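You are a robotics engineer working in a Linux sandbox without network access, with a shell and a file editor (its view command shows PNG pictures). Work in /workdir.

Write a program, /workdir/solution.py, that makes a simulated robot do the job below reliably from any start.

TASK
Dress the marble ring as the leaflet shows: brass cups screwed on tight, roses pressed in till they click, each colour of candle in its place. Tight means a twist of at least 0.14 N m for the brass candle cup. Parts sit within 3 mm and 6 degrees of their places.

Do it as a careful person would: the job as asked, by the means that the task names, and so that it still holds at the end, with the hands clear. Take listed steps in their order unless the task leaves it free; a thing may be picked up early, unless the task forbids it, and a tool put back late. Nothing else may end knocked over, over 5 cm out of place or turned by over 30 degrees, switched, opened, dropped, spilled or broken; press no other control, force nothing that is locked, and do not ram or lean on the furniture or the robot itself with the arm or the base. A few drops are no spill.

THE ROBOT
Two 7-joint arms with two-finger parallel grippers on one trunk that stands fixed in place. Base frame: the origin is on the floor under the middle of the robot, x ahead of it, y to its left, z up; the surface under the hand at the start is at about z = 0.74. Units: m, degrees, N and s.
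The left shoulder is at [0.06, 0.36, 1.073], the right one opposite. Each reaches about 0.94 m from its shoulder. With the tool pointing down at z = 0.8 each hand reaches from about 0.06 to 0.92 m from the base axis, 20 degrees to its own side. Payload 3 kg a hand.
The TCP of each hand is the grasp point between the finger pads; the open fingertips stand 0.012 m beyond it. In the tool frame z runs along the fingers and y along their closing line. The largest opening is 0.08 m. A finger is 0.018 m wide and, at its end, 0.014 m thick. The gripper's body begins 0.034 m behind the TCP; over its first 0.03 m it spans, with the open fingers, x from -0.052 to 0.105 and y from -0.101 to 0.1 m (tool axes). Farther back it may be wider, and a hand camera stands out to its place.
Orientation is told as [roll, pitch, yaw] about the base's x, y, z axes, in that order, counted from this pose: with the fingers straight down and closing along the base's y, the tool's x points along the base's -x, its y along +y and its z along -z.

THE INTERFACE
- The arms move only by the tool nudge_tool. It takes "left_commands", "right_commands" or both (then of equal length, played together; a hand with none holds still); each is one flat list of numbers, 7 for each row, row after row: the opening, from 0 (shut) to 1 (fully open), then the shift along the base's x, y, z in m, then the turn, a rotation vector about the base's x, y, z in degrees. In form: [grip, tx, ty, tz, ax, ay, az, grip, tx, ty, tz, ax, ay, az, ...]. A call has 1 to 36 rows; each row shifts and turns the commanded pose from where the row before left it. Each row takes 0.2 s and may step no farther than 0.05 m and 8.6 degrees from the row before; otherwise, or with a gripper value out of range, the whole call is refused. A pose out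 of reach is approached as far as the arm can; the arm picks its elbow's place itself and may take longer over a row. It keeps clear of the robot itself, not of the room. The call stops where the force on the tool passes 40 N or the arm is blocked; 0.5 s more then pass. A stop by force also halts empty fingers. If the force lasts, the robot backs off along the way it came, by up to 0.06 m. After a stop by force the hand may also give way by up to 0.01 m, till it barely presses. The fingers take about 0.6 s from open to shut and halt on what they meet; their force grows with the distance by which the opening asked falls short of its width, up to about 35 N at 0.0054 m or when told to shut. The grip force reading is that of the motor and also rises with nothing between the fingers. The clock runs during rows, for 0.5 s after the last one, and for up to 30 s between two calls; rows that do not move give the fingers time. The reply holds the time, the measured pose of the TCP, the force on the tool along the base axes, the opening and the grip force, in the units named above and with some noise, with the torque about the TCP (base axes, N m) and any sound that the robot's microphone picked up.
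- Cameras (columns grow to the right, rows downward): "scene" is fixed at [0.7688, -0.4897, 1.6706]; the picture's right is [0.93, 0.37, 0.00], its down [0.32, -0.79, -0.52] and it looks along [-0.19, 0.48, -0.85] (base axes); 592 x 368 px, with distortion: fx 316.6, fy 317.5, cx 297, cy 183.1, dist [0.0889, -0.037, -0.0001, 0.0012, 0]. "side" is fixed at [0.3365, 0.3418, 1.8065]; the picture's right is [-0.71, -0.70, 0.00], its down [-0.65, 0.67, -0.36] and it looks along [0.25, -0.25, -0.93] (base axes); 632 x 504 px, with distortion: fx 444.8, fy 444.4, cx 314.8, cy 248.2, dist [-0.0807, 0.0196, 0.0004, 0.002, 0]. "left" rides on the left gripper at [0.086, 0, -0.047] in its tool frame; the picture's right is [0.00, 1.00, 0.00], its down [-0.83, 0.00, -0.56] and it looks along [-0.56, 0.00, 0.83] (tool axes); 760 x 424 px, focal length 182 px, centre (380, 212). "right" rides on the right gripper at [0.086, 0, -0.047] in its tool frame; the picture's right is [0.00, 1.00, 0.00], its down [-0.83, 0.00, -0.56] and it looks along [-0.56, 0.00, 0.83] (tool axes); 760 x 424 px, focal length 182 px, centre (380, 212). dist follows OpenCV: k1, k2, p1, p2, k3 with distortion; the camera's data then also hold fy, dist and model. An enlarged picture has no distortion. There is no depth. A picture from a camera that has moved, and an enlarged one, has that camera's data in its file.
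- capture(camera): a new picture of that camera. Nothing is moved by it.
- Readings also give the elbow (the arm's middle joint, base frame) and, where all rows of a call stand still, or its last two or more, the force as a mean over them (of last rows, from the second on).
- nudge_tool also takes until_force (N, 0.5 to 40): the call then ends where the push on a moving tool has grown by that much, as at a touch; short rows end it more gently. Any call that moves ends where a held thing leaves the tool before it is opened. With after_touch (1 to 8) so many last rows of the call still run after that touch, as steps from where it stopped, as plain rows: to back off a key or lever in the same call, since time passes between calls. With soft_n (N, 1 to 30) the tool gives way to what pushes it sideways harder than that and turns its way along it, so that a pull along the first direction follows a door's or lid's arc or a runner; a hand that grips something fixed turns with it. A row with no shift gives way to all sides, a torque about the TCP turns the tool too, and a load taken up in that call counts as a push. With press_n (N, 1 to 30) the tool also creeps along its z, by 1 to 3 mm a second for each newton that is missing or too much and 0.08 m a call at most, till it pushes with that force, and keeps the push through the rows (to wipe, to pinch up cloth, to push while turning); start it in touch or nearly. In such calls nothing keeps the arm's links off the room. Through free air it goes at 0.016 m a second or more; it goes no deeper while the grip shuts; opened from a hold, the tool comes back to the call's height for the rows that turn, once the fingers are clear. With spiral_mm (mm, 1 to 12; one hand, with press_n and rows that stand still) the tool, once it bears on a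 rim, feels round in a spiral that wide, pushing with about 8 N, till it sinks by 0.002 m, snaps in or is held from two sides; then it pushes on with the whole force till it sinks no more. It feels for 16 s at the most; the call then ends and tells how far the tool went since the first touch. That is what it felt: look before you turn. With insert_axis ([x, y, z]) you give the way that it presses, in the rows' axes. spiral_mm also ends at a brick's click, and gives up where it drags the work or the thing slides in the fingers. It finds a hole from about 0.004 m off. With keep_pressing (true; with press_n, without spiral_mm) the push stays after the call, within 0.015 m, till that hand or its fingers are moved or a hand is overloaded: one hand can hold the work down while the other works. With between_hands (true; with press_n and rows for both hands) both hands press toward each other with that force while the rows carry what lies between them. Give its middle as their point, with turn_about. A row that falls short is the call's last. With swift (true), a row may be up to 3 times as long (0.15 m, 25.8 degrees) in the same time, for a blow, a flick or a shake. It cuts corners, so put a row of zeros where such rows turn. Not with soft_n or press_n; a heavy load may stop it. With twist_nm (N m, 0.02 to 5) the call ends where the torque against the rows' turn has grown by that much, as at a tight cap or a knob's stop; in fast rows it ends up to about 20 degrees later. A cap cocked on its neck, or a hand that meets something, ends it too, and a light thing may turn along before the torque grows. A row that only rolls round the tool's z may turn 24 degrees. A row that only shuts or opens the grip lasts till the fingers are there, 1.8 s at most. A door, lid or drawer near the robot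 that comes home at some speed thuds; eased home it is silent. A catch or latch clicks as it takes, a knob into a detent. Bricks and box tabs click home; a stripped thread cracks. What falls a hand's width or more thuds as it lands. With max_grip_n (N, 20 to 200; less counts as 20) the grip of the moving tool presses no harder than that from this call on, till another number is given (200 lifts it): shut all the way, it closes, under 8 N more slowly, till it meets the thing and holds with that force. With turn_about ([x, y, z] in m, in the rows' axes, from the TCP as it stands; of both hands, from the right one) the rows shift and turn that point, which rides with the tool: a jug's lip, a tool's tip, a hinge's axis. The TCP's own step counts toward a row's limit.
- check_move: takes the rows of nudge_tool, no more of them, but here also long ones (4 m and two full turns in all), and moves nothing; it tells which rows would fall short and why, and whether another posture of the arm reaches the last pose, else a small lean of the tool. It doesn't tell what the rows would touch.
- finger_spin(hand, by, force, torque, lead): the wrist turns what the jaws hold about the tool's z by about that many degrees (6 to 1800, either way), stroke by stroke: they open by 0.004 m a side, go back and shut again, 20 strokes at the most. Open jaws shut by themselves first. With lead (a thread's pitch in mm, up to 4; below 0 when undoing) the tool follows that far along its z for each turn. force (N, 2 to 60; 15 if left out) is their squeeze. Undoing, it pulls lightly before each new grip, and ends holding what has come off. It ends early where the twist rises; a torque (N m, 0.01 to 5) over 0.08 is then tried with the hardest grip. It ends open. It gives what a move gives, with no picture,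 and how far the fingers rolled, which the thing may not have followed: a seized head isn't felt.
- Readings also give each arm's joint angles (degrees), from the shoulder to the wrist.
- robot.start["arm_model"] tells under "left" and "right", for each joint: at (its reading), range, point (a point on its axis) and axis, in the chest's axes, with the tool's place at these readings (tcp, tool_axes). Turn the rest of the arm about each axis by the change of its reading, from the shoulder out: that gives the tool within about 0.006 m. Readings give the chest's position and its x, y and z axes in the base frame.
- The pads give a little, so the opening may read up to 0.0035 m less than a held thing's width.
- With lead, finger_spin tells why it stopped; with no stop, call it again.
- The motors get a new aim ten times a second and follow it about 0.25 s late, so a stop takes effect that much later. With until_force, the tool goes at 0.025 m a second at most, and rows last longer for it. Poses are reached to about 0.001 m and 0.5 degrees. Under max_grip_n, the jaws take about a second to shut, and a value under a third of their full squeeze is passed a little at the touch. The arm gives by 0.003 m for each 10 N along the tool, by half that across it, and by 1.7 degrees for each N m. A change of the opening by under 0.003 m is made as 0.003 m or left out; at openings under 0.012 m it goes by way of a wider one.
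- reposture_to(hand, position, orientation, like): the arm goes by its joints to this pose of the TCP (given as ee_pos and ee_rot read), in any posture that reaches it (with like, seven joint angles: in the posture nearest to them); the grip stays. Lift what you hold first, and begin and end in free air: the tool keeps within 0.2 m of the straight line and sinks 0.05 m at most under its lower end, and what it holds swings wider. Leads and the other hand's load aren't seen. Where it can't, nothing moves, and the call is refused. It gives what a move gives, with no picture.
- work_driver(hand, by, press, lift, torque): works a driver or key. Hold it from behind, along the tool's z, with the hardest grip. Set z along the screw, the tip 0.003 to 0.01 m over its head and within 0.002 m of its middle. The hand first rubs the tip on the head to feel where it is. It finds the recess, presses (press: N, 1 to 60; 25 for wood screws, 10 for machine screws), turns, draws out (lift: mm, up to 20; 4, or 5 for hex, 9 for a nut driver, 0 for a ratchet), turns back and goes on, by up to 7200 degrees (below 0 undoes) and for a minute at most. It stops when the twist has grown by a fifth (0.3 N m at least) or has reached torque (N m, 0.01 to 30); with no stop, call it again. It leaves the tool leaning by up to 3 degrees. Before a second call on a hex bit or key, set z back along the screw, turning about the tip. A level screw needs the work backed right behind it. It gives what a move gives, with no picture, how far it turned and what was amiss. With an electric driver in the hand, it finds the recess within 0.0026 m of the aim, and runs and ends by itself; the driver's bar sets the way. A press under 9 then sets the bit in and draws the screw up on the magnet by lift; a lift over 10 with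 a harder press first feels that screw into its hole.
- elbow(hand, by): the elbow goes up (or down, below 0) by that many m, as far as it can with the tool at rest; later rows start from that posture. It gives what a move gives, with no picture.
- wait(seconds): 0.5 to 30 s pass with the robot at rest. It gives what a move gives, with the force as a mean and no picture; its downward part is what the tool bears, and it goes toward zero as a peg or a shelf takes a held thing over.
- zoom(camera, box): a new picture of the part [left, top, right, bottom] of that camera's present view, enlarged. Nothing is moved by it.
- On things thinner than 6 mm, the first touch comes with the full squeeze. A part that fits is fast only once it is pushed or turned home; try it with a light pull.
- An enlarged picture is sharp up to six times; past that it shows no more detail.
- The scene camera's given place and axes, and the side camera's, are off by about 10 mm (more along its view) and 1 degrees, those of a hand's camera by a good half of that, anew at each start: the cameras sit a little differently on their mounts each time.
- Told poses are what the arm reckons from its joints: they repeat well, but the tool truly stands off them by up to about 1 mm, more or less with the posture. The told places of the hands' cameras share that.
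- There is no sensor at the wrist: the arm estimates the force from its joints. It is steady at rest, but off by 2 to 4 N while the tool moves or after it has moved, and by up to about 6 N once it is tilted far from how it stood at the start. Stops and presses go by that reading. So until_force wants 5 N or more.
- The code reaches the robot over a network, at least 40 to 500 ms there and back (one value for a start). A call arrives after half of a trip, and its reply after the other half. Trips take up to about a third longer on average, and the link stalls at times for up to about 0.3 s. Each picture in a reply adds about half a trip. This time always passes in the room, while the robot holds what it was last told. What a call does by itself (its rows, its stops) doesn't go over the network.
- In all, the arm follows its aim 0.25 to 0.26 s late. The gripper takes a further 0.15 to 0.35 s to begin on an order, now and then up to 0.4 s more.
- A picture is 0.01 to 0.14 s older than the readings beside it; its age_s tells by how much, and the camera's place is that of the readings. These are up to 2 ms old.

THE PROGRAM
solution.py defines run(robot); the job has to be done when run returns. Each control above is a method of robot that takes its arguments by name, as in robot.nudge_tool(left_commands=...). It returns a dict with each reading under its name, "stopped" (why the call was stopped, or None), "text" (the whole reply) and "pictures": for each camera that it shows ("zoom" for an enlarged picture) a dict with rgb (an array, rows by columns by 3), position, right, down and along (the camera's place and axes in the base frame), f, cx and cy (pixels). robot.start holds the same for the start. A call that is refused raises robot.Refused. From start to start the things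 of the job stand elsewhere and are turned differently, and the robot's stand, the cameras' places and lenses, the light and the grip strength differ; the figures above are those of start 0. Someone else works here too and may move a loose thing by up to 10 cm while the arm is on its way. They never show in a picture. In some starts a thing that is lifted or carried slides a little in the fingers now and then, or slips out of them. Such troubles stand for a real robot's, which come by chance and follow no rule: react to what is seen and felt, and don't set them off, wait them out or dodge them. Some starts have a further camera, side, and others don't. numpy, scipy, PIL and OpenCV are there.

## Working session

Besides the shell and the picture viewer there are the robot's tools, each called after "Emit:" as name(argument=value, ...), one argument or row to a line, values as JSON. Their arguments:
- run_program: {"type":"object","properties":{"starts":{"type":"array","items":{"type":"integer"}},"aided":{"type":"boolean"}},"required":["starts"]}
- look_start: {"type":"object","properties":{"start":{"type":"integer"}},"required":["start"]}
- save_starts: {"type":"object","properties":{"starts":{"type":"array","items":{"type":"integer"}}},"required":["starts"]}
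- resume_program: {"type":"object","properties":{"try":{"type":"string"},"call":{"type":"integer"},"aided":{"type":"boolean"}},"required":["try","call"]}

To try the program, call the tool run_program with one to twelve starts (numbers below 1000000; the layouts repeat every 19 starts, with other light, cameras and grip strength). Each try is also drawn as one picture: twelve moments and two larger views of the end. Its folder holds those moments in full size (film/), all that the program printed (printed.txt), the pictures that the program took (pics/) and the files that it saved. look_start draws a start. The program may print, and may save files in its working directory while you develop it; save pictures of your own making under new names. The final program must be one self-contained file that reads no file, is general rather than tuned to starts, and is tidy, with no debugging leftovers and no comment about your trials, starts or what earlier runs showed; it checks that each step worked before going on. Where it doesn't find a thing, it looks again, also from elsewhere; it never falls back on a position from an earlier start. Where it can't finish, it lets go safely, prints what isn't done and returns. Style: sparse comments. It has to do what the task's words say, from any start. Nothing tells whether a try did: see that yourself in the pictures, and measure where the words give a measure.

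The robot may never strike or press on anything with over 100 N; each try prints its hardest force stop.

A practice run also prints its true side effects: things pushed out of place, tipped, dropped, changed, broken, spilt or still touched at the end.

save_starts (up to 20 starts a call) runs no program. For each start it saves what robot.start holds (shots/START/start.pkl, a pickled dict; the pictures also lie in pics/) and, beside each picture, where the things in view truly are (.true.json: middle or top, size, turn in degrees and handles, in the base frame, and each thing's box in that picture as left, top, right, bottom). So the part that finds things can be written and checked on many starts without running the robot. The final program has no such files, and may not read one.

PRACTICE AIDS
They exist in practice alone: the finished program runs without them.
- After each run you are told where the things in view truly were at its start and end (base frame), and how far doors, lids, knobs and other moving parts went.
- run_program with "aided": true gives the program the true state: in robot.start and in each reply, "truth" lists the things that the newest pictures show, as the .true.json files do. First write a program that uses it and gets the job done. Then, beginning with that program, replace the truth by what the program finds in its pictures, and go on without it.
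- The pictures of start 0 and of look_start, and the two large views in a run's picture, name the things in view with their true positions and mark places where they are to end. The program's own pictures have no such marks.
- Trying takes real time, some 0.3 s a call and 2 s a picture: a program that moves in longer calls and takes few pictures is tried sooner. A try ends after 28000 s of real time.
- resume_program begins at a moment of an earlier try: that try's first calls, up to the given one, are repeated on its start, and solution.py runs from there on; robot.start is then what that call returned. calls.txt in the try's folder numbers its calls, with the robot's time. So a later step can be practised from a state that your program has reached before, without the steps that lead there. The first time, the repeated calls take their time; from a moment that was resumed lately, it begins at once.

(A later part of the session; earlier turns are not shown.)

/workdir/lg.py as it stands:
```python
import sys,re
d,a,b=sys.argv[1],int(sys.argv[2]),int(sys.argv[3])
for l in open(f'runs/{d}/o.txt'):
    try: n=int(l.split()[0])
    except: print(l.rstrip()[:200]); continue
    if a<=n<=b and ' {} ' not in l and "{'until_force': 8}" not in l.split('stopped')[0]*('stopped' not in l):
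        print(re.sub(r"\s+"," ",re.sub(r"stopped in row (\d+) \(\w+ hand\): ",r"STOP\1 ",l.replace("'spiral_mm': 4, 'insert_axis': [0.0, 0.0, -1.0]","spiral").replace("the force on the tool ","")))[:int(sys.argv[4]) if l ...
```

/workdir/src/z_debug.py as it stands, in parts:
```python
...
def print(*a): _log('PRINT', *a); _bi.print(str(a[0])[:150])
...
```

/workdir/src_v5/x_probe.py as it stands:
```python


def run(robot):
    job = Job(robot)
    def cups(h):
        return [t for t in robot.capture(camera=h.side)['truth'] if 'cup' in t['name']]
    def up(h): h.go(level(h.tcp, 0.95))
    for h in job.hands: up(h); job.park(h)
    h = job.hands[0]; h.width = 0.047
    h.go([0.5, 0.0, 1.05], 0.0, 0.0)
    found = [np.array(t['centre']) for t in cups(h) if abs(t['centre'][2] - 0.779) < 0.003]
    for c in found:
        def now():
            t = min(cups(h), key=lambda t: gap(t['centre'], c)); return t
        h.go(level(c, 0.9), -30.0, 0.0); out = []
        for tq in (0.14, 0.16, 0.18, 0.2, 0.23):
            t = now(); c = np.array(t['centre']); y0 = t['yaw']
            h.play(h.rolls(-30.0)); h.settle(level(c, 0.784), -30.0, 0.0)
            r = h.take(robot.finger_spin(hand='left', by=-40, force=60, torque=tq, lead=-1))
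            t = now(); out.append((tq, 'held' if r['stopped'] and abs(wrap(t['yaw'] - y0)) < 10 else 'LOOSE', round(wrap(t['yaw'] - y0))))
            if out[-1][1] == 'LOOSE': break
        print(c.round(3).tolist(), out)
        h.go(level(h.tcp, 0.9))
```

```bash
cd /workdir; cat src/f_job.py | head -330
```

```text
class Job:
    def __init__(self, robot):
        self.robot = robot
        self.hands = [Hand(robot, "left"), Hand(robot, "right")]
        self.ring = self.survey = None
        self.stages = [[(CUP, seat) for seat in STUDS], [(ROSE, seat) for seat in HOLES]]
        self.loose = []
        self.placed, self.done = set(), set()
        self.turned = {}                # the seats where fastening has begun, with the degrees turned there
        self.failed = []
        self.views = []
        self.setbacks = self.detours = self.slack = 0

    # Moving

    @property
    def seated(self):
        return [self.ring.part(*task) for task in self.placed]

    def room(self, without=None, strict=False):
        parts = [part for part in self.loose + self.seated
                 if without is None or np.linalg.norm(part.middle - without.middle) > 0.01]
        return Room(self.survey, self.ring, parts, 0 if strict else self.slack, self.failed)

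    def safe_height(self, hand, goal, yaw, lean):
        return self.room(strict=True).safe_height(hand, goal, yaw, lean) if self.survey else TABLE_GUESS + 0.21

    def route(self, hand, goal, yaw, lean):
        """The stops on the way up, across and down to a pose."""
        z = self.safe_height(hand, goal, yaw, lean)
        stops = [(level(hand.tcp, z), hand.yaw, hand.lean)] * 2 if hand.tcp[2] < z - 0.003 else []
        if goal[2] < z - 0.003:
            stops += [(level(goal, z), yaw, lean)] * 2
        return stops + [(goal, yaw, lean)]

    def travel(self, hand, goal, yaw, lean):
        stopped = hand.play(hand.rows(self.route(hand, goal, yaw, lean)))
        if stopped:
            raise Trouble(f"the {hand.side} hand was stopped on its way: {stopped}")

    def fly(self, hand, goal, yaw, lean=0.0):
        """Goes to a pose for looking, or as near to it as is safe."""
        goal = hand.within_reach(goal, yaw, lean)
        goal[2] = max(goal[2], self.safe_height(hand, goal, yaw, lean))
        self.travel(hand, hand.within_reach(goal, yaw, lean), yaw, lean)

    def park(self, hand):
        if np.linalg.norm(hand.tcp - hand.home) > 0.03:
            self.fly(hand, hand.home, 0.0)

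    def use(self, hand):
        for other in self.hands:
            if other is not hand:
                self.park(other)

    def hover(self, stance, offset):
        """Brings a hand to a place over a stance, once it is sure that the arm can go all the way."""
        if stance.cost == np.inf:
            self.give_slack()
            raise Trouble("there is no room for the hand")
        hand, pose = stance.hand, (stance.tcp + offset, stance.yaw, stance.lean)
        self.use(hand)
        for afresh in (False, True):
            if afresh:
                self.park(hand)
                hand.straighten(hand.home)
            if hand.reaches(self.route(hand, *pose) + [(stance.tcp, stance.yaw, stance.lean)]):
                self.travel(hand, *pose)
                return hand.settle(*pose)
        raise Trouble(f"the {hand.side} arm cannot get there")

    def give_slack(self):
        """The survey overstates sizes; where that leaves no way, it is taken less strictly."""
        self.slack = min(self.slack + 1, 4)

    # Finding things

    @property
    def aside(self):
        """After each setback the hands look from somewhat different places."""
        return 0.025 * min(self.setbacks, 1) * heading(137.5 * self.setbacks)

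    def look_down(self, hand, point, yaw, back, height):
        eye = point + self.aside - back * heading(yaw) + height * UP
        self.fly(hand, eye - attitude(yaw) @ CAMERA_AT, yaw)

    def sight(self, hand, part, search, least=0.45):
        """The pose of a part that is expected close by, or None."""
        view = hand.zoom([part.foot, part.at(part.kind.height)], part.kind.width / 2 + search + 0.006)
        pose, share = fit_outline(view, part, ON_THE_LEVEL, search)
        return pose if share > least else None

    def expect(self, hand, part, search, least=0.45):
        pose = self.sight(hand, part, search, least)
        if pose is None:
            raise Trouble(f"the {part.kind.name} is not where it was")
        return pose

    def examine(self, part, search):
        """The pose of a part that may have fallen over, as seen from three sides; or None."""
        hand = min(self.hands, key=lambda hand: hand.stretch(part.middle))
        self.use(hand)
        views = []
        for side, back in ((-0.1, 0.13), (0.0, 0.01), (0.1, 0.13)):
            self.look_down(hand, part.middle + [0.0, side, 0.0], 0.0, back, 0.23)
            views.append(hand.zoom(part.middle, part.kind.height / 2 + 0.035))
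            self.views.append(hand.capture())
        pose, share = fit_any_way(views, part, search)
        return pose if share > 0.5 else None

    def seek_ring(self, hand):
        """The ring, roughly, as seen from above it."""
        near = self.ring.centre if self.ring else np.array([0.6, 0.0, TABLE_GUESS + RING_HEIGHT])
        ring = self.ring or find_ring(hand.capture(), near, 0.3)
        for x, y in ((0.0, 0.0), (0.0, 0.0), (-0.1, 0.15), (-0.1, -0.15), (0.1, 0.15), (0.1, -0.15)):
            self.look_down(hand, ring.centre if ring else near + [x, y, 0.0], 0.0, 0.11, 0.32)
            above, ring = ring, find_ring(hand.capture(), near, 0.3)
            if above and ring and gap(above.centre, ring.centre) < 0.04:
                return ring
        raise Trouble("the ring is not seen")

    def find_ring_again(self, hand):
        self.use(hand)
        ring = self.seek_ring(hand)
        self.ring = fit_ring(hand.zoom(ring.rim, 0.015), ring, self.placed)

    def calibrate(self, hand):
        self.use(hand)
        ring = self.seek_ring(hand)
        pictures = [hand.zoom(ring.rim, 0.015).picture]
        hand.white = marble_white(hand.view(pictures[0]), ring)
        for yaw, back, side, height in ((0, 0.1, 0.13, 0.22), (0, 0.1, -0.09, 0.22), (-90, 0.07, 0.0, 0.22),
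                                        (-180, 0.07, 0.0, 0.24), (-90, 0.11, 0.0, 0.32)):
            self.look_down(hand, ring.centre + [0.0, side * hand.sign, 0.0], yaw * hand.sign, back, height)
            pictures.append(hand.zoom(ring.rim, 0.012).picture)
        hand.mount, found = fit_mount(pictures, hand.white, ring)
        hand.raise_camera(ring.centre[2] - found.centre[2])
        self.ring = Ring(level(found.centre, ring.centre[2]), found.bow)

    def gauge_height(self):
        """The pictures leave the table's height open; a light touch on the marble settles it."""
        if self.setbacks:
            self.find_ring_again(self.hands[0])
        room = self.room()
        stance = cheapest(room.stance(hand, self.ring.seat(seat) + TIP * UP, 0.0, 0.0)
                          for hand in self.hands for seat in HOLES)
        hand = stance.hand
        hand.width = 0.0
        self.hover(stance, 0.03 * UP)
        touched = hand.touch(stance.tcp - 0.02 * UP)
        rise = hand.tcp[2] - stance.tcp[2] - 0.0003
        hand.go(hand.tcp + 0.05 * UP)
        if not touched:
            raise Trouble("the ring's top was not felt")
        for each in self.hands:
            each.raise_camera(rise)
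        for point in (self.ring.centre, *(part.foot for part in self.loose)):
            point[2] += rise

    def study_leaflet(self):
        foot = level(self.ring.centre + [0.19, 0.0, 0.0], self.ring.table)
        for (x, y), hand in itertools.product(((-0.02, 0.05), (-0.1, 0.15)), self.hands[::-1]):
            self.use(hand)
            self.fly(hand, self.ring.centre + self.aside + [x, y * hand.sign, 0.28], 0.0, -15.0)
            for side in (-0.1, 0.1):
                corners = [foot + [0.05, side + reach, 0.09] for reach in (-0.22, 0.22)]
                seats = read_leaflet(hand.zoom(corners, 0.05), foot)
                if seats:
                    self.stages.append(list(seats.items()))
                    return
        raise Trouble("the leaflet's plan cannot be read")

    def take_survey(self):
        """Maps the table. A part that is not where an earlier survey found it gets a closer look."""
        self.views = []
        for hand in self.hands:
            self.use(hand)
            hand.width = MAX_OPENING
            for x, y, yaw in ((-0.25, 0.42, 0), (-0.25, 0.12, 0), (-0.03, 0.14, 0), (0.1, 0.14, -180),
                              (0.1, 0.42, -180), (-0.03, 0.42, 0)):
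                self.fly(hand, self.ring.centre + self.aside + [x, y * hand.sign, 0.266], yaw * hand.sign)
                self.views.append(hand.capture())
        survey, count = Survey(self.views, self.ring, self.seated), len(self.views)
        before = self.loose if self.survey else [part for part in survey.parts if part.tilt < 1.0]
        self.survey, self.loose = survey, list(survey.parts)
        for k, part in enumerate(survey.parts):
            same = [old for old in before if old.kind is part.kind and gap(old.middle, part.middle) < 0.006]
            self.loose[k] = same[0] if same else self.examine(part, 0.005) or part
        if len(self.views) > count:
            self.survey = Survey(self.views, self.ring, self.seated)
        for part in self.loose:
            self.unseat(part.kind)

    def forget(self, part):
        self.loose = [other for other in self.loose if other is not part]

    def find_anew(self, part):
        """Finds a part that has just been let go of."""
        self.detours += 1
        seen = self.examine(part, 0.035)
        if seen is None:
            raise Trouble(f"the {part.kind.name} did not stay where it was put")
        self.loose.append(seen)

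    def unseat(self, kind):
        """Notes that a candle is not in its cup."""
        gone = {task for task in self.placed if task[0] is kind and kind in CANDLES}
        self.placed, self.done = self.placed - gone, self.done - gone

    # Handling

    def approach(self, stance, part):
        """Brings the open fingers round a part, looking at it three times on the way down."""
        hand, offset = stance.hand, stance.tcp - part.foot
        hand.width = part.kind.gape
        self.failed.append(stance)
        self.hover(stance, 0.09 * UP)
        part = self.expect(hand, part, 0.01)
        for z, least in ((part.surface()[:, 2].max() + 0.019, 0.4), (stance.tcp[2], 0.3)):
            if hand.go(level(part.foot + offset, z), step=0.005, until_force=8):
                raise Trouble(f"something is in the way of the {part.kind.name}")
            part = (self.sight if stance.blind else self.expect)(hand, part, 0.005, least) or part
        hand.settle(part.foot + offset, stance.yaw, stance.lean)
        return part

    def pick(self, stance, part):
        hand, kind = stance.hand, part.kind
        try:
            seen = self.approach(stance, part)
        finally:
            self.forget(part)
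        hand.grip(0.0)
        load = seen.into_frame(hand.tcp, hand.axes)
        askew = abs(load.axis[1]) > 0.2
        if abs(hand.opening - kind.width) > (0.013 if askew else 0.004):
            raise Trouble(f"the {kind.name} was not gripped")
        self.failed.pop()
        if kind in CANDLES or not askew:        # the pads square it up
            load.foot[1] = load.axis[1] = 0.0
            load.axis /= np.linalg.norm(load.axis)
        hand.load = load
        if hand.go(hand.tcp + (part.buried + 0.015) * UP, step=0.012) or not hand.holds():
            raise Trouble(f"the {kind.name} did not come up")

    def check_load(self, hand):
        """Sees whether the held part has slid or swivelled."""
        guess = hand.load.out_of_frame(hand.tcp, hand.axes)
        kind, closing = guess.kind, hand.axes[:, 1]
        view = hand.zoom([guess.foot, guess.at(kind.height)], kind.width / 2 + 0.015)
        fits = []
        for swivel in (0.0, 0.12, -0.12, 0.25, -0.25, 0.45, -0.45):
            start = guess.moved(0.0, swivel * closing)
            fits.append(fit_outline(view, start, in_the_grip(start, closing), 0.01))
            if fits[0][1] > 0.6 or kind is ROSE:
                break
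        pose, share = max(fits, key=lambda fit: fit[1])
        if share < 0.35 or abs(hand.opening - kind.width) > 0.004:
            raise Trouble(f"the {kind.name} does not sit well in the hand")
        if kind not in CANDLES and np.linalg.norm(pose.axis - guess.axis) < 0.16:
            slid = np.linalg.norm(view.project(pose.middle) - view.project(guess.middle)) / view.scale(guess.middle)
            pose = Pose.around(kind, pose.middle, guess.axis) if slid > 0.002 else guess
        hand.load = pose.into_frame(hand.tcp, hand.axes)

    def let_go(self, hand, kind):
        for _ in range(2):
            if hand.force[2] > 7.0:
                hand.go(hand.tcp + 0.0002 * min(hand.force[2], 15.0) * UP)
        hand.grip(max(kind.gape, hand.width))
        hand.load = None
        hand.go(hand.tcp + 0.055 * UP, step=0.02)

    def set_down(self, hand):
        """Puts the held part on a free patch of the table, as near upright as it will stay and there is room for."""
        load, kind, room = hand.load, hand.load.kind, self.room()
        spot = room.free_spot()
        handy = cheapest(room.stance(each, spot + 0.02 * UP, LEANS[-1], kind.gape) for each in self.hands).yaw
        resting = 90 if kind in CANDLES else ROSE_LYING if kind is ROSE else 0
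        for tilt in [0] * (kind in CANDLES) + sorted(range(-180, 180, 5), key=lambda tilt: abs(abs(tilt) - resting)):
            lean = wrap(load.upright_lean + tilt)
            posed = load.out_of_frame(np.zeros(3), attitude(0.0, lean))
            yaw = handy - bearing(posed.axis) if posed.tilt > 3.0 else None
            tcp = spot + max(-posed.surface()[:, 2].min(), TIP + 0.005) * UP
            stance = room.stance(hand, tcp, lean, kind.gape, yaw, 180.0)
            if stance.cost < np.inf:
                break
        self.failed.append(stance)
        self.hover(stance, 0.025 * UP)
        self.failed.pop()
        hand.touch(stance.tcp - 0.012 * UP)
        part = load.out_of_frame(hand.tcp, hand.axes)
        self.let_go(hand, kind)
        return part

    def drag(self, part):
        """Draws a part towards open space with the shut fingertips resting on it."""
        room = self.room(part)
        ways = np.concatenate([length * heading(np.arange(0.0, 360.0, 15.0)) for length in (0.01, 0.02, 0.03)])
        way = ways[room.clearance(level(part.middle, self.ring.table + 0.01) + ways).argmax()]
        top = part.middle - 0.15 * way + (part.kind.width / 2 + TIP) * UP
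        stance = cheapest(room.stance(hand, top, lean, 0.0) for hand in self.hands for lean in LEANS[:3])
        hand = stance.hand
        hand.width = 0.0
        self.failed.append(stance)
        self.hover(stance, (part.kind.height / 2 + 0.015) * UP)
        if hand.touch(top - 0.008 * UP):
            hand.play([STILL] * 4 + hand.rows([(hand.tcp + way, hand.yaw, hand.lean)], 0.002), press_n=5)
        hand.go(hand.tcp + 0.05 * UP, step=0.02)
        self.failed.pop()
        self.forget(part)
        self.find_anew(part.moved(0.7 * way))

    def aim(self, hand, kind, seat):
        """The middle of a seat, on the level of the ring's top, as seen from close by; or None."""
        expected = self.ring.seat(seat)
        if kind is ROSE:
            return find_hole(hand.zoom(expected, 0.022), expected, 0.01)
        pose = self.sight(hand, Pose(STUD if kind is CUP else CUP, expected), 0.01)
        return pose and pose.foot

    def seat_stance(self, room, hand, kind, seat, lean):
        return room.stance(hand, self.ring.seat(seat) + (kind.rest + kind.grip) * UP, lean, kind.gape)

    def insert(self, hand, seat):
        """Lowers the held part into its seat and lets go of it."""
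        kind, snaps = hand.load.kind, hand.snaps
        for _ in range(5):
            stance = self.seat_stance(self.room(), hand, kind, seat, hand.load.upright_lean)
            self.failed.append(stance)
```

```bash
cd /workdir; tail -n +331 src/f_job.py; cat src/e_room.py
```

```text
            out_of_sight_line = 0.0006 * max(stance.lean, 0.0) * heading(stance.yaw)
            self.hover(stance, (kind.entry - kind.rest + 0.045) * UP + out_of_sight_line)
            target = self.aim(hand, kind, seat)
            if target is None:
                self.find_ring_again(hand)
                continue
            self.check_load(hand)
            lean = hand.load.upright_lean
            if abs(lean - stance.lean) > 8.0:
                self.failed.pop()
                continue
            home = target + kind.rest * UP - attitude(stance.yaw, lean) @ hand.load.foot
            above = home + (kind.entry - kind.rest + 0.005) * UP
            if hand.go(above, stance.yaw, lean, step=0.005, until_force=12):
                raise Trouble(f"the {kind.name} does not get down to its seat")
            hand.settle(above, stance.yaw, lean)
            hand.go(home - 0.006 * UP, step=0.002, until_force=6)
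            seated = home[2] + (0.008 if kind in CANDLES else 0.003)
            if hand.holds() and (kind is CUP or hand.tcp[2] > seated):
                hand.play([STILL] * 5, press_n=8, spiral_mm=4, insert_axis=[0.0, 0.0, -1.0])
            if not hand.holds():
                raise Trouble(f"the {kind.name} was lost over the ring")
            if hand.tcp[2] < seated:
                self.failed.pop()
                self.detours = self.slack = 0
                if kind is ROSE and hand.snaps > snaps:
                    self.done.add((kind, seat))
                return self.let_go(hand, kind)
            hand.go(hand.tcp + 0.02 * UP, step=0.01)
        raise Trouble(f"the {kind.name} does not go into its seat")

    # Fastening

    def cup_over(self, point, seat):
        """The cup of a seat, as high as it should stand on its thread by now."""
        rise = CUP.rest * ramp(self.turned.get(seat, 0.0), THREAD, 0.0)
        return Pose(CUP, level(point, self.ring.centre[2] + rise))

    def stroke(self, stance, seat, way, torque):
        """Centres the hand on a cup and turns it on (way 1) or back (-1); returns whether it resisted."""
        hand = stance.hand
        begin, end = (stance.yaw, stance.yaw - stance.span)[::way]
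        hand.play(hand.rolls(begin))
        hand.settle(self.expect(hand, self.cup_over(hand.tcp, seat), 0.006, 0.3).at(CUP.grip), begin, 0.0)
        reply = hand.take(self.robot.finger_spin(hand=hand.side, by=begin - end, force=40, torque=torque, lead=way))
        rolled, why = abs(reply["fingers rolled"]), reply["stopped"] or ""
        if "hold nothing" in why:
            raise Trouble("the fingers missed the cup")
        self.turned[seat] += way * max(rolled, 15.0)
        return "too hard" in why or ("twist" in why and rolled < 25.0)

    def screw(self, seat):
        """Turns a cup until it resists twice in a row. One that binds early or spins freely is taken off again."""
        cup = self.cup_over(self.ring.seat(seat), seat)
        room = self.room(cup)
        stance = cheapest(room.stance(hand, cup.at(CUP.grip), 0.0, CUP.gape, turning=True) for hand in self.hands)
        self.approach(stance, cup)
        self.failed.pop()
        self.turned.setdefault(seat, 0.0)
        firm = 0
        while firm < 2 and self.turned[seat] < 1.7 * THREAD:
            torque = TIGHT_TORQUE if self.turned[seat] < 1.2 * THREAD else LEAST_TORQUE
            firm = firm + 1 if self.stroke(stance, seat, 1, torque) else 0
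        if firm < 2 or self.turned[seat] < 0.55 * THREAD:
            self.turned[seat] = min(self.turned[seat], THREAD)
            while self.turned[seat] > -90.0:
                if self.stroke(stance, seat, -1, UNDO_TORQUE):
                    raise Trouble("the cup is stuck on its stud")
            del self.turned[seat]
        self.let_go(stance.hand, CUP)
        if seat not in self.turned:
            raise Trouble("the cup does not screw home")
        self.done.add((CUP, seat))
        self.find_ring_again(stance.hand)

    def press(self, seat):
        """Presses a rose with the shut fingers until it clicks."""
        rose, offset = self.ring.part(ROSE, seat), (ROSE.height + TIP) * UP
        room = self.room(rose)
        stance = cheapest(room.stance(hand, rose.foot + offset, 0.0, 0.0) for hand in self.hands)
        hand, snaps = stance.hand, stance.hand.snaps
        hand.width = 0.0
        self.failed.append(stance)
        self.hover(stance, 0.04 * UP)
        home = self.expect(hand, rose, 0.008).foot + offset
        hand.settle(home + 0.012 * UP, stance.yaw, 0.0)
        hand.play([STILL] * 15, press_n=10)
        if abs(hand.tcp[2] - home[2]) < 0.005:
            self.turned[seat] = 0.0
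            for force in (20, 26, 30):
                if hand.snaps == snaps:
                    hand.play([STILL] * 10, press_n=force)
        hand.go(home + 0.04 * UP, step=0.02)
        if hand.snaps == snaps:
            raise Trouble("the rose did not click")
        self.failed.pop()
        self.done.add((ROSE, seat))

    def inspect_candles(self):
        """Sees from above that each candle set so far stands in its cup."""
        hand = min(self.hands, key=lambda hand: gap(hand.tcp, self.ring.centre))
        self.use(hand)
        unseen = [task for task in self.placed if task[0] in CANDLES]
        for side, back in ((0.0, 0.16), (0.12, 0.16), (-0.12, 0.16), (0.0, 0.26)):
            self.look_down(hand, self.ring.centre + [0.0, side, 0.0], 0.0, back, 0.32)
            unseen = [task for task in unseen if not self.sight(hand, self.ring.part(*task), 0.004)]
            if not unseen:
                self.done |= self.placed
                return
        raise Trouble(f"the {unseen[0][0].name} is not seen in its cup")

    # The order of the work

    def plan(self, tasks, parts):
        """Shares out the parts among the seats; returns the easiest move as (stance, part, seat), or None.

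        A move without a seat sets the part down where it is easier to take."""
        room = self.room()

        @cache
        def seat_cost(hand, kind, seat, lean):
            return self.seat_stance(room, hand, kind, seat, lean).cost

        costs, moves = np.full((len(parts), len(tasks)), 1e3), {}
        for i, part in enumerate(parts):
            around = self.room(part)
            grasps = [grasp for hand in self.hands for grasp in around.grasps(hand, part)]
            for (j, (kind, seat)), (stance, lean) in itertools.product(enumerate(tasks), grasps):
                if kind is not part.kind or stance.cost == np.inf:
                    continue
                direct = np.inf if lean is None else seat_cost(stance.hand, kind, seat, 1.12 * lean)
                detour = min(seat_cost(hand, kind, seat, each) for hand in self.hands for each in LEANS[:4])
                detour += 8.0 + 5.0 * self.detours + (25.0 + abs(stance.lean) / 5 if lean is None else abs(lean) / 5)
                for cost, goal in ((direct, seat), (detour, None)):
                    if stance.cost + cost < costs[i, j]:
                        costs[i, j], moves[i, j] = stance.cost + cost, (stance, part, goal)
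        pairs = [pair for pair in zip(*linear_sum_assignment(costs)) if pair in moves]
        on_the_ring = [gap(part.middle, self.ring.centre) < RING_OUTER + 0.01 for part in parts]
        return moves[min(pairs, key=lambda pair: costs[pair] - 100 * on_the_ring[pair[0]])] if pairs else None

    def carry(self, stance, part, seat):
        self.pick(stance, part)
        self.unseat(part.kind)
        if seat is None:
            return self.find_anew(self.set_down(stance.hand))
        try:
            self.insert(stance.hand, seat)
        finally:
            self.placed.add((part.kind, seat))      # a part that slipped out may be in its seat, too

    def free(self, hemmed):
        """Makes room round a part that is hemmed in: takes away a candle beside it, or draws it into the open."""
        for part in sorted(self.loose + self.seated, key=lambda part: gap(part.middle, hemmed.middle)):
            if part.kind in CANDLES and part is not hemmed and gap(part.middle, hemmed.middle) < 0.11:
                room = self.room(part)
                stance = cheapest(stance for hand in self.hands for stance, _ in room.grasps(hand, part))
                if stance.cost < np.inf:
                    return self.carry(stance, part, None)
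        if hemmed.kind in CANDLES and hemmed.tilt < 20.0:
            raise Trouble(f"there is no room round the {hemmed.kind.name}")
        self.drag(hemmed)

    def fetch(self, tasks):
        parts = [part for part in self.loose if any(part.kind is kind for kind, _ in tasks)]
        if not parts:
            raise Trouble(f"no loose {tasks[0][0].name} is seen")
        parts = [part for part in parts if part.kind in CANDLES and part.tilt > 45.0] or parts      # fallen ones first
        hemmed = parts[0]
        for _ in range(5):
            if move := self.plan(tasks, parts):
                stance, hemmed, _ = move
                elsewhere = [tried for tried in self.failed if gap(tried.tcp, stance.tcp) > 0.02]
                if len(self.failed) - len(elsewhere) < 3:
                    return self.carry(*move)
                self.failed = elsewhere
                break
            self.give_slack()
        self.slack = 0
        self.free(hemmed)

    def step(self, tasks):
        kind, seat = next((task for task in tasks if task in self.placed), (None, None))
        if kind is CUP:
            self.screw(seat)
        elif kind is ROSE:
            self.press(seat)
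        elif kind:
            self.inspect_candles()
        else:
            self.fetch(tasks)

    def empty_hands(self):
        for hand in self.hands:
            if hand.load and hand.load.kind in CANDLES and not hand.holds():
                kind, axis = hand.load.kind, hand.load.axis
                hand.load = Pose(kind, -(kind.height + 0.005) * axis, axis)     # it may still hang by its wick
                self.set_down(hand)
            elif hand.holds():
                self.set_down(hand)
            elif hand.width == 0.0 and hand.opening > 0.003:
                hand.grip(min(hand.opening + 0.017, MAX_OPENING))
            hand.load = None

    def recover(self):
        self.empty_hands()
        self.placed = {(kind, seat) for kind, seat in self.placed
                       if kind in CANDLES or seat in self.turned or (kind, seat) in self.done}
        self.find_ring_again(self.hands[self.setbacks % 2])
        self.take_survey()

    def attempt(self, action, *arguments):
        try:
            action(*arguments)
            return True
        except (Trouble, self.robot.Refused, ValueError, cv2.error) as trouble:
            print(f"Setback: {trouble}.")
            self.setbacks += 1
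            return False

    def persist(self, action, *arguments):
        return any(self.attempt(action, *arguments) for _ in range(4))

    def next_tasks(self):
        """What is left of the first stage that is not finished."""
        return next(filter(None, ([task for task in stage if task not in self.done] for stage in self.stages)), [])

    def dress(self):
        if not (all(self.persist(self.calibrate, hand) for hand in self.hands)
                and all(self.persist(action) for action in (self.study_leaflet, self.take_survey, self.gauge_height))):
            return
        for _ in range(70):
            if not self.next_tasks() or self.setbacks > 16:
                return
            if not (self.attempt(self.step, self.next_tasks()) or self.persist(self.recover)):
                return

    def finish(self):
        self.persist(self.empty_hands)
        for hand in self.hands:
            self.persist(self.park, hand)
        for kind, count in ((CUP, len(STUDS)), (ROSE, len(HOLES)), *((kind, 1) for kind in CANDLES)):
            missing = count - sum(task[0] is kind for task in self.done)
            if missing:
                print(f"Not done: {missing} x {kind.name}.")
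        if not self.next_tasks():
            print("The ring is dressed.")


def run(robot):
    job = Job(robot)
    try:
        job.dress()
    finally:
        job.finish()


def hand_points(width):
    """Points on the hand's skin, in the tool frame."""
    def slab(xs, ys, z):
        return [(x, y, z) for x in xs for y in ys]

    across, middle = np.linspace(-0.101, 0.101, 21), (-0.019, 0.0, 0.019)
    points = slab((-0.022, 0.0, 0.022), across, -0.034) + slab((-0.03, 0.03), across, -0.1)
    points += slab((-0.037, -0.052), middle, -0.044) + slab((0.035, 0.05, 0.065, 0.08), middle, -0.049)
    points += slab((0.092, 0.106), middle, -0.038)
    points += [(x, y, z) for x, y, _ in 0.06 * heading(np.arange(0.0, 360.0, 20.0)) for z in (-0.09, -0.15, -0.21)]
    for outward, z in ((0.0, TIP), (0.007, TIP), (0.014, TIP), (0.02, -0.005), (0.026, -0.014)):
        points += slab((-0.009, 0.0, 0.009), (-width / 2 - outward, width / 2 + outward), z)
    return np.array(points)


class Stance(NamedTuple):
    """How awkwardly a hand stands in a pose, how far it can turn on, and whether something blocks its camera."""
    cost: float
    hand: Hand
    tcp: np.ndarray
    yaw: float
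    lean: float
    span: float
    blind: bool


def cheapest(stances):
    return min(stances, key=lambda stance: stance.cost)


class Room:
    """The heights of everything on the table, and the room that they leave a hand."""
    LAYER = 0.004

    def __init__(self, survey, ring, parts, slack, failed):
        self.cells, self.centre, self.table, self.failed = survey.cells, ring.centre, ring.table, failed
        self.height = ndimage.grey_erosion(survey.height, max(2 * slack - 1, 1))
        self.height = np.maximum(self.height - 0.005 * slack, np.minimum(self.height, 0.002))
        self.height[survey.near(ring.centre, RING_OUTER + 0.002)] = RING_HEIGHT - 0.006
        self.height[survey.near(ring.centre, RING_INNER + 0.004)] = 0.0
        for turn in (-13.0, 0.0, 13.0):
            self.height[survey.near(ring.centre + RING_OUTER * heading(ring.bow + turn), 0.016)] = 0.02
        for part in parts:
            points = part.surface()
            np.maximum.at(self.height, self.index(points), points[:, 2] - ring.table)

    def index(self, points):
        cells = np.round((points[..., :2] - self.cells[0, 0, :2]) / Survey.CELL).astype(int)
        return tuple(np.moveaxis(np.clip(cells, 0, np.array(self.height.shape) - 1), -1, 0))

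    @cached_property
    def distances(self):
        return Survey.CELL * np.minimum([cv2.distanceTransform(np.uint8(self.height <= z), cv2.DIST_L2, 5)
                                         for z in np.arange(0.0, 0.3, self.LAYER)], 32.0)

    def clearance(self, points):
        """The level distance from each point to the nearest thing that is as high."""
        x, y = np.moveaxis(points[..., :2] - self.cells[0, 0, :2], -1, 0) / Survey.CELL
        z = points[..., 2] - self.table
        distance = ndimage.map_coordinates(self.distances, [(z - 0.003) // self.LAYER, x, y], order=1, mode="nearest")
        radius = np.linalg.norm(points[..., :2] - self.centre[:2], axis=-1)
        in_the_ring = (radius < SEAT_RADIUS) & (z < RING_HEIGHT - 0.001)
        distance = np.minimum(distance, np.where(in_the_ring, RING_INNER + 0.001 - radius, np.inf))
        return np.where(z > 0.0015, distance, 0.0)

    def free_spot(self):
        """An open patch of the table that both hands reach."""
        away = np.abs(self.cells[..., :2] - [0.5, 0.0])
        score = np.where((away < [0.09, 0.26]).all(-1), self.distances[0] - 0.12 * away.sum(-1), -np.inf)
        return level(self.cells[np.unravel_index(score.argmax(), score.shape)], self.table)

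    def stance(self, hand, tcp, lean, width, yaw=None, within=2.5, turning=False):
        """The best stance of a hand at a place: at any yaw, near a given one, or with room for turning."""
        yaws = hand.yaws(tcp, lean)
        axes = attitude(yaws, lean).swapaxes(1, 2)
        room = self.clearance(tcp + hand_points(width) @ axes).min(1)
        sight = self.clearance(tcp + np.linspace([0.0, 0.0, TIP], CAMERA_AT, 9)[2:] @ axes).min(1)
        stretch = hand.stretch(tcp, yaws, lean)
        cost = 10 * ramp(room, 0.03, 0.0) ** 2 + 0.7 * ramp(sight, 0.015, 0.0) + np.abs(yaws) / 400 + abs(lean) / 10
        cost += 3 * ramp(stretch, 0.68, REACH) + 3 * ramp(stretch, 0.33, 0.27) + 2 * ramp(hand.sign * tcp[1], 0.0, -0.4)
        cost[(room < 0.004) | (stretch > REACH) | (stretch < 0.27) | (abs(lean) > 55.0)] = np.inf
        if yaw is not None:
            skew = np.abs(wrap(yaws - yaw))
            cost += np.where(skew > within, np.inf, skew / 15)
        for tried in self.failed:
            if tried.hand is hand and gap(tried.tcp, tcp) < 0.02:
                cost += 4 * ramp(np.hypot(yaws - tried.yaw, 2 * (lean - tried.lean)), 50.0, 0.0)
        spans = np.zeros_like(yaws)
        if turning:
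            free = room >= min(0.02, 0.7 * room.max())
            for k in range(1, len(yaws)):
                spans[k] = min(spans[k - 1] + yaws[k] - yaws[k - 1], 150.0) * (free[k] and free[k - 1])
            cost += np.where(spans >= 20.0, 150.0 / (spans + 1.0), np.inf)
        best = cost.argmin()
        return Stance(cost[best], hand, tcp, yaws[best], lean, spans[best], sight[best] < 0.004)

    def grasps(self, hand, part):
        """Stances for taking a part, each with the lean at which the part then stands upright.

        That lean is None for the makeshift grips that get a fallen part out of a tight place."""
        kind, toward, tilt = part.kind, bearing(part.axis), part.tilt
        ways = [(kind.grip, None, None, tilt)]
        if 1.0 < tilt < 179.0:
            ways = [(kind.grip, toward, 2.5, tilt), (kind.grip, toward + 180.0, 2.5, -tilt)]
            shares, step, within = ((0.55, 0.3), 180, 35.0) if kind in CANDLES else ((0.5,), 90, 45.0)
            ways += [(share * kind.height, toward + turn, within, None)
                     for share in shares for turn in range(0, 360, step)]
        for (height, yaw, within, tilt), lean in itertools.product(ways, LEANS):
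            tcp = part.at(height)
            tcp[2] = max(tcp[2], part.surface()[:, 2].min() + TIP + 0.003)
            options = []
            for rise in (0.0, 0.004, 0.007):
                stance = self.stance(hand, tcp + rise * UP, lean, kind.gape, yaw, within)
                options.append(stance._replace(cost=stance.cost + 500 * rise))
            yield cheapest(options), None if tilt is None else wrap(lean - tilt)

    def safe_height(self, hand, goal, yaw, lean):
        """The height at which the hand and its load clear everything on the way to a pose."""
        points = hand_points(max(hand.width, hand.opening))
        floor = 0.0 if gap(goal, hand.tcp) < 0.04 else 0.05 if hand.load else 0.17
        if hand.load:
            points = np.vstack([points, hand.load.surface()[::4]])
        shares = np.linspace(0.0, 1.0, 50)
        axes = attitude(hand.yaw + shares * (yaw - hand.yaw), hand.lean + shares * (lean - hand.lean))
        offsets = points @ axes.swapaxes(1, 2)
        swept = np.linspace(hand.tcp, goal, len(shares))[:, None] + offsets
        tops = np.maximum(ndimage.grey_dilation(self.height, 9)[self.index(swept)], floor)
        return self.table + (tops - offsets[..., 2]).max() + 0.015
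```

```bash
cd /workdir; python lg.py 038_start155 912 928 230; grep -n "^92[0-7]" runs/038_start155/calls.txt | cut -c1-260; ls runs/038_start155
```

```text
917 1852 NOTE any green candle q 0.91 guess [445.0, -196.0, 792.0] tilt 0 fit tilt 0 to 0 ('err', [0.6, -0.3, 0.2], 0) 
917 1852 plan None 
917 1852 plan None 
917 1852 plan None 
917 1852 plan None 
917 1852 plan None 
920 1867 hover left c3.6 [577.0, 22.0, 773.0] yaw -78 lean 15 span 0 
921 1873 nudge l {'until_force': 5} [576.5, 21.5, 775.2] [-0.1, 14.8, -78.0] F [0.0, -1.4, -1.6] o 0.0 STOP27 changed by as muc 
922 1875 nudge l {'until_force': 5} [577.1, 21.4, 775.2] [-0.1, 14.8, -78.0] F [0.5, -0.6, -1.5] o 0.0 STOP3 changed by as much 
923 1879 nudge l {'press_n': 5} [584.8, -4.1, 771.7] [-0.1, 14.9, -78.0] F [2.1, -0.1, 3.1] o 0.0 
926 1887 drag TROUBLE the right hand was stopped on its way: STOP14 passed its limit at 40 N (the readings are from after the stop) (hand on the other arm); the commanded pose is now the measured one 
926 1887 PRINT Setback: the right hand was stopped on its way: STOP14 passed its limit at 40 N (the readings are from after the stop) (hand on the other arm); the commanded pose is now the measured one. 
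920:920 1867.2 s nudge_tool
921:921 1873.4 s nudge_tool
922:922 1874.8 s nudge_tool
923:923 1879.4 s nudge_tool
924:924 1880.8 s nudge_tool
925:925 1883.4 s nudge_tool
926:926 1887.2 s nudge_tool
927:927 1890.7 s nudge_tool
any.pkl
calls.txt
film
film.png
fits.pkl
o.txt
pics
printed.txt
solution.py
sur.pkl
```

```bash
cd /workdir; awk '$1>=915 && $1<=930' runs/038_start155/o.txt | cut -c1-260; cat src/z_debug.py
```

```text
917 1852 NOTE any green candle q 0.91 guess [445.0, -196.0, 792.0] tilt 0 fit tilt 0 to 0 ('err', [0.6, -0.3, 0.2], 0)
917 1852 plan None
917 1852 plan None
917 1852 plan None
917 1852 plan None
917 1852 plan None
920 1867 hover left c3.6 [577.0, 22.0, 773.0] yaw -78 lean 15 span 0 
921 1873    nudge l {'until_force': 5} [576.5, 21.5, 775.2] [-0.1, 14.8, -78.0] F [0.0, -1.4, -1.6] o 0.0  stopped in row 27 (left hand): the force on the tool changed by as muc 
922 1875    nudge l {'until_force': 5} [577.1, 21.4, 775.2] [-0.1, 14.8, -78.0] F [0.5, -0.6, -1.5] o 0.0  stopped in row 3 (left hand): the force on the tool changed by as much 
923 1879    nudge l {'press_n': 5} [584.8, -4.1, 771.7] [-0.1, 14.9, -78.0] F [2.1, -0.1, 3.1] o 0.0   
926 1887    nudge r {} [546.2, -137.9, 947.2] [5.0, -0.9, 0.3] F [0.4, -0.5, -0.5] o 0.0381  stopped in row 14 (right hand): the force on the tool passed its limit 
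926 1887 drag TROUBLE the right hand was stopped on its way: stopped in row 14 (right hand): the force on the tool passed its limit at 40 N (the readings are from after the stop) (hand on the other arm); the commanded pose is now the measured one
926 1887 PRINT Setback: the right hand was stopped on its way: stopped in row 14 (right hand): the force on the tool passed its limit at 40 N (the readings are from after the stop) (hand on the other arm); the commanded pose is now the measured one.
930 1894 fit cup  q 0.80 moved [1.4, 0.7, 0.0] tilt 0.0 ('err', [1.8, 1.3, 0.0], 0)
930 1894 fit cup  q 0.86 moved [1.6, 2.4, 0.0] tilt 0.0 ('err', [2.3, 1.3, 0.0], 0)
930 1894 fit cup  q 0.82 moved [0.5, 2.3, 0.0] tilt 0.0 ('err', [1.9, 1.5, 0.0], 0)
930 1894 fit cup  q 0.77 moved [0.1, 1.0, 0.0] tilt 0.0 ('err', [1.2, 0.9, 0.0], 0)
930 1894 find_ring_again ([585.3, -5.5, 764.0], np.float64(179.8))


import pickle as _pk, traceback as _tb, builtins as _bi
_LOG = open('o.txt', 'w', buffering=1); _FITS = []; _ST = {'t': 0, 'truth': {}, 'n': 0}
def _log(*a): _bi.print('%3d %4.0f' % (_ST['n'], _ST['t']), *a, file=_LOG)
def print(*a): _log('PRINT', *a); _bi.print(str(a[0])[:150])
def _r(x, n=1): return (np.array(x) * 1000).round(n).tolist()
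def _truth(name, p):
    c = [t for t in _ST.get('now', []) if name in t['name'].replace('dinner ', '').replace('candle cup', 'cup')]
    return min(c, key=lambda t: gap(t['centre'], p)) if c else None
class _Spy:
    def __init__(s, robot): s.robot = robot; s.start = robot.start; s.Refused = robot.Refused
    def __getattr__(s, name):
        def call(**k):
            r = getattr(s.robot, name)(**k); _ST['n'] += 1; _ST['t'] = r.get('time_s', _ST['t'])
            if 'left_ee_pos' in r: _ST['tcps'] = [np.array(r[h + '_ee_pos']) for h in ('left', 'right')]
            if r.get('truth'):
                _ST['now'] = r['truth']
                for t in r['truth']:
                    L = _ST['truth'].setdefault(t['name'], [])
                    c = np.array(t['centre']); tcps = _ST.get('tcps', [np.zeros(3)])
                    if not any(np.linalg.norm(c - q) < 0.006 for q in L):
                        L.append(c)
                        if _ST['n'] > 0 and min(np.linalg.norm(c - p) for p in tcps) > 0.07: _log('TRUTH', t['name'], t['centre'], t['tilt'], t['yaw'])
            side = k.get('hand') or k.get('camera') or ('left' if 'left_commands' in k else 'right')
            opts = {a: (round(float(b), 1) if isinstance(b, float) else b) for a, b in k.items() if not a.endswith('commands') and a not in ('hand', 'camera', 'box', 'lead', 'force')}
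            extra = [l[:110] for l in r['text'].split('\n') if not l.startswith(('time_s', 'left', 'right', 'chest', 'fingers rolled', 'strokes', 'stopped', 'stops so far')) and l.strip()]
            if name == 'check_move':
                if 'short' in r['text']: _log('NOTE check', r['text'][:150])
            elif name == 'finger_spin' and not r['stopped']: _ST['roll'] = _ST.get('roll', 0) + r['fingers rolled']
            elif name not in ('zoom', 'capture') and (opts or r['stopped'] or extra):
                _log('  ', name[:5], side[0], opts, _r(r[side + '_ee_pos']), r[side + '_ee_rot'], 'F', r[side + '_ft_force'], 'o', r[side + '_opening'], r.get('fingers rolled', ''), (r['stopped'] or '')[:70], extra or '')
            return r
        return call
_fit0 = fit_outline
def fit_outline(view, pose, freedoms, search):
    p, q = _fit0(view, pose, freedoms, search)
    t = _truth(pose.kind.name, p.foot)
    _FITS.append(dict(n=_ST['n'], picture={k: v for k, v in view.picture.items() if k != 'rgb'}, eye=view.eye, axes=view.axes, white=view.white, kind=pose.kind.name, guess=(pose.foot, pose.axis, pose.buried), fit=(p.foot, p.axis), share=q, freedoms=np.array(freedoms), search=search, truth=t))
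    _log('fit', pose.kind.name, 'held' if len(freedoms) in (3, 4) else '', 'q %.2f' % q, 'moved', _r(p.foot - pose.foot), 'tilt %.1f' % np.degrees(np.arccos(min(1, p.axis[2]))),
         ('err', _r(p.at(p.kind.height / 2) - t['centre']), t['tilt']) if t else '')
    return p, q
_any0 = fit_any_way
def fit_any_way(views, guess, search):
    p, q = _any0(views, guess, search); t = _truth(guess.kind.name, p.middle)
    _ANY.append(dict(n=_ST['n'], views=[(v.picture, v.eye, v.axes, v.white) for v in views], kind=guess.kind.name, guess=(guess.foot, guess.axis, guess.buried), fit=(p.foot, p.axis), share=q, truth=t))
    _log('NOTE any', guess.kind.name, 'q %.2f' % q, 'guess', _r(guess.middle, 0), 'tilt %.0f' % guess.tilt, 'fit tilt %.0f to %.0f' % (p.tilt, bearing(p.axis)), ('err', _r(p.at(p.kind.height / 2) - t['centre']), t['tilt']) if t else '')
    return p, q
_ANY = []; _SUR = []
_sv0 = Survey.__init__
def _sv(self, views, ring, placed):
    _SUR.append(dict(n=_ST['n'], views=[(v.picture, v.eye, v.axes, v.white) for v in views], ring=(ring.centre.copy(), ring.bow), placed=[(p.kind.name, p.foot, p.buried) for p in placed]))
    _sv0(self, views, ring, placed)
Survey.__init__ = _sv
def _wrap(name, show):
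    f = getattr(Job, name)
    def g(self, *a, **k):
        try: out = f(self, *a, **k)
        except Trouble as e: _log(name, 'TROUBLE', e); raise
        _log(name, show(self, a, out)); return out
    setattr(Job, name, g)
def _st(s): return '%s c%.1f %s yaw %.0f lean %.0f span %.0f %s' % (s.hand.side, s.cost, _r(s.tcp, 0), s.yaw, s.lean, s.span, 'BLIND' * int(s.blind))
_wrap('calibrate', lambda s, a, o: (a[0].side, _r(a[0].mount), _r(s.ring.centre), round(s.ring.bow, 1)))
_wrap('gauge_height', lambda s, a, o: _r(s.ring.centre))
_wrap('find_ring_again', lambda s, a, o: (_r(s.ring.centre), round(s.ring.bow, 1)))
_wrap('study_leaflet', lambda s, a, o: [x[1] for x in s.stages[2]])
_wrap('take_survey', lambda s, a, o: [(p.kind.name[:4], _r(p.foot, 0), round(p.tilt)) for p in s.loose])
_wrap('drag', lambda s, a, o: ('NOTE', a[0].kind.name))
_wrap('plan', lambda s, a, o: o and (_st(o[0]), o[1].kind.name, o[2], 'slack %d' % s.slack))
_wrap('hover', lambda s, a, o: _st(a[0]))
_wrap('pick', lambda s, a, o: (_r(a[0].hand.load.foot), a[0].hand.opening))
_wrap('aim', lambda s, a, o: (a[2], None if o is None else _r(o - s.ring.seat(a[2]))))
_wrap('insert', lambda s, a, o: a[1])
_wrap('screw', lambda s, a, o: ('DONE', 'rolled', round(s.turned[a[0]])))
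_wrap('press', lambda s, a, o: ('DONE', a[0]))
_wrap('inspect_candles', lambda s, a, o: ('DONE', len(s.done)))
_wrap('set_down', lambda s, a, o: (_r(o.middle, 0), round(o.tilt)))
_se0 = Hand.settle
def _se(self, tcp, yaw, lean):
    try: _se0(self, tcp, yaw, lean)
    except Trouble:
        _log('NOTE short', self.side, _r(tcp, 0), round(yaw), round(lean), 'at', _r(self.tcp, 0), round(self.yaw), round(self.lean), self.reply[self.side + '_joint angles'], 'stretch %.3f' % self.stretch(tcp, yaw, lean)); raise
Hand.settle = _se
_DROPS = globals().get('_DROPS', {})
_tr0 = Job.travel
def _travel(self, hand, goal, yaw, lean):
    if hand.holds() and gap(goal, hand.tcp) > 0.1:
        key = 'candle' if hand.load.kind in CANDLES else hand.load.kind.name
        _ST[key] = _ST.get(key, 0) + 1
        if (key, _ST[key]) in _DROPS:
            share, tip = _DROPS[key, _ST[key]]
            z = self.safe_height(hand, goal, yaw, lean); mid = level(hand.tcp + share * (goal - hand.tcp), z)
            hand.go(level(hand.tcp, z)); hand.go(mid, hand.yaw, hand.lean + tip)
            _log('NOTE forced drop', key, _r(hand.tcp, 0)); hand.grip(0.05); hand.grip(0.0)
            raise Trouble('forced drop')
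    return _tr0(self, hand, goal, yaw, lean)
Job.travel = _travel
_run0 = run
def run(robot):
    for t in robot.start.get('truth', []): _ST['truth'].setdefault(t['name'], []).append(np.array(t['centre']))
    try: _run0(_Spy(robot))
    except Exception: _log(_tb.format_exc()); raise
    finally:
        _pk.dump(_FITS, open('fits.pkl', 'wb')); _pk.dump(_ANY, open('any.pkl', 'wb')); _pk.dump(_SUR[:1] + _SUR[1:][-3:], open('sur.pkl', 'wb'))
```

```bash
cd /workdir; cat src/x_probe.py; cp solution.py keep_solution.py; cat > solution.py <<'E'
def run(robot):
    print(robot.start.get('text','')[:1500])
    print({k: v for k, v in robot.start.items() if 'pos' in k or k=='stopped' or 'rot' in k})
E
```

```text
def run(robot):
    job = Job(robot); h = job.hands[1]; h.width = 0.0
    def now():
        return min((t for t in robot.capture(camera=h.side)['truth'] if 'cup' in t['name']), key=lambda t: gap(t['centre'], (0.584, 0.035)))
    for press, way in ((4, (0.02, 0, 0)), (8, (-0.02, 0, 0)), (15, (0.0, -0.015, 0))):
        c = np.array(now()['centre']); way = np.array(way)
        h.go(c + 0.04 * UP); h.touch(c + 0.018 * UP); z = h.tcp[2]
        h.play([STILL] * 4 + h.rows([(h.tcp + way, h.yaw, h.lean)], 0.002), press_n=press)
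        f = h.force; e = h.tcp - c
        h.go(h.tcp + 0.04 * UP); t = now()
        print(press, z, f, e.round(4), (np.array(t['centre']) - c).round(4), t['tilt'])
```

Emit:
resume_program(
  try="038_start155",
  call=925,
)

```text
start 155: the program ran to its end; ended at 1884 s after 0 calls; force stops 0; side effects: none; picture: runs/039_start155/film.png
truly, at the start (base frame, m): red dinner candle middle [0.708, -0.232, 0.776], turned -47.0 degrees; yellow dinner candle middle [0.601, -0.171, 0.796], turned -85.0 degrees; green dinner candle middle [0.617, -0.338, 0.806], turned -85.0 degrees; purple dinner candle middle [0.607, -0.226, 0.816], turned -85.0 degrees; brass candle cup middle [0.431, 0.23, 0.755], turned 50.0 degrees; brass candle cup middle [0.675, 0.451, 0.755], turned -155.0 degrees; brass candle cup middle [0.746, -0.356, 0.755], turned -140.0 degrees; brass candle cup middle [0.516, -0.253, 0.755], turned 70.0 degrees; pink wax rose middle [0.486, 0.275, 0.757], turned 13.0 degrees; pink wax rose middle [0.814, 0.317, 0.757], turned -21.0 degrees; pink wax rose middle [0.499, 0.222, 0.757], turned -94.0 degrees; pink wax rose middle [0.733, 0.143, 0.757], turned -26.0 degrees; candle block middle [0.609, -0.254, 0.757], turned -85.0 degrees; rose rack middle [0.63, 0.25, 0.75], turned -90.0 degrees; marble ring middle [0.584, -0.01, 0.756], turned -90.0 degrees; yellow wax cake wedge middle [0.525, -0.515, 0.763], turned 110.0 degrees
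truly, at the end (base frame, m): red dinner candle middle [0.585, 0.007, 0.751], turned 108.0 degrees; yellow dinner candle middle [0.601, -0.171, 0.796], turned -85.0 degrees; green dinner candle middle [0.443, -0.195, 0.796], turned -58.0 degrees; purple dinner candle middle [0.475, 0.205, 0.806], turned -50.0 degrees; brass candle cup middle [0.529, 0.049, 0.779], turned 54.0 degrees; brass candle cup middle [0.639, 0.048, 0.779], turned -148.0 degrees; brass candle cup middle [0.528, -0.062, 0.779], turned -175.0 degrees; brass candle cup middle [0.638, -0.062, 0.779], turned 81.0 degrees; pink wax rose middle [0.505, -0.006, 0.769], turned -70.0 degrees; pink wax rose middle [0.661, -0.007, 0.769], turned -124.0 degrees; pink wax rose middle [0.584, 0.071, 0.769], turned -40.0 degrees; pink wax rose middle [0.583, -0.085, 0.769], turned 42.0 degrees; marble ring middle [0.577, -0.007, 0.756], turned -90.0 degrees; pink wax cake wedge middle [0.52, -0.615, 0.763], turned 80.0 degrees; candle block middle [0.609, -0.254, 0.757], turned -85.0 degrees; leaflet middle [0.875, -0.095, 0.873], turned -91.0 degrees
time_s: 1883.4
left_ee_pos: [0.5861, -0.0018, 0.958]
left_ee_rot: [0.1, 15.0, -78.0]
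left_ft_force: [-0.7, -1.5, -2.4]
left_torque: [0.1, 0.02, -0.26]
left_opening: 0.0
left_grasp_force: 24.6
left_joint angles: [163.6, -72.3, -92.1, 88.5, -74.1, 103.3, -6.6]
left_elbow: [0.3731, 0.3659, 1.1661]
left hand out of reach, approached as far as the arm can: row 5 (row 5: joint 1 at its end (1 is at the shoulder); short by 0.034 m and 0.0 degrees)
right_ee_pos: [0.4197, -0.5989, 1.0603]
right_ee_rot: [0.2, 0.3, 0.1]
right_ft_force: [0.4, 2.2, -2.1]
right_torque: [-0.29, 0.09, -0.13]
right_opening: 0.0381
right_grasp_force: 0.1
right_joint angles: [-62.3, -21.4, 27.1, 140.4, 11.1, 59.7, -42.6]
right_elbow: [0.0711, -0.3009, 1.3939]
left joints allow a turn about the tool's z of: [200.0, -120.0]
chest position: [0.0, 0.0, 1.073]
chest axes: [[1.0, 0.0, 0.0], [0.0, 1.0, 0.0], [0.0, 0.0, 1.0]]
{'stopped': None, 'left_ee_pos': [0.5861, -0.0018, 0.958], 'left_ee_rot': [0.1, 15.0, -78.0], 'right_ee_pos': [0.4197, -0.5989, 1.0603], 'right_ee_rot': [0.2, 0.3, 0.1], 'chest position': [0.0, 0.0, 1.073]}
```

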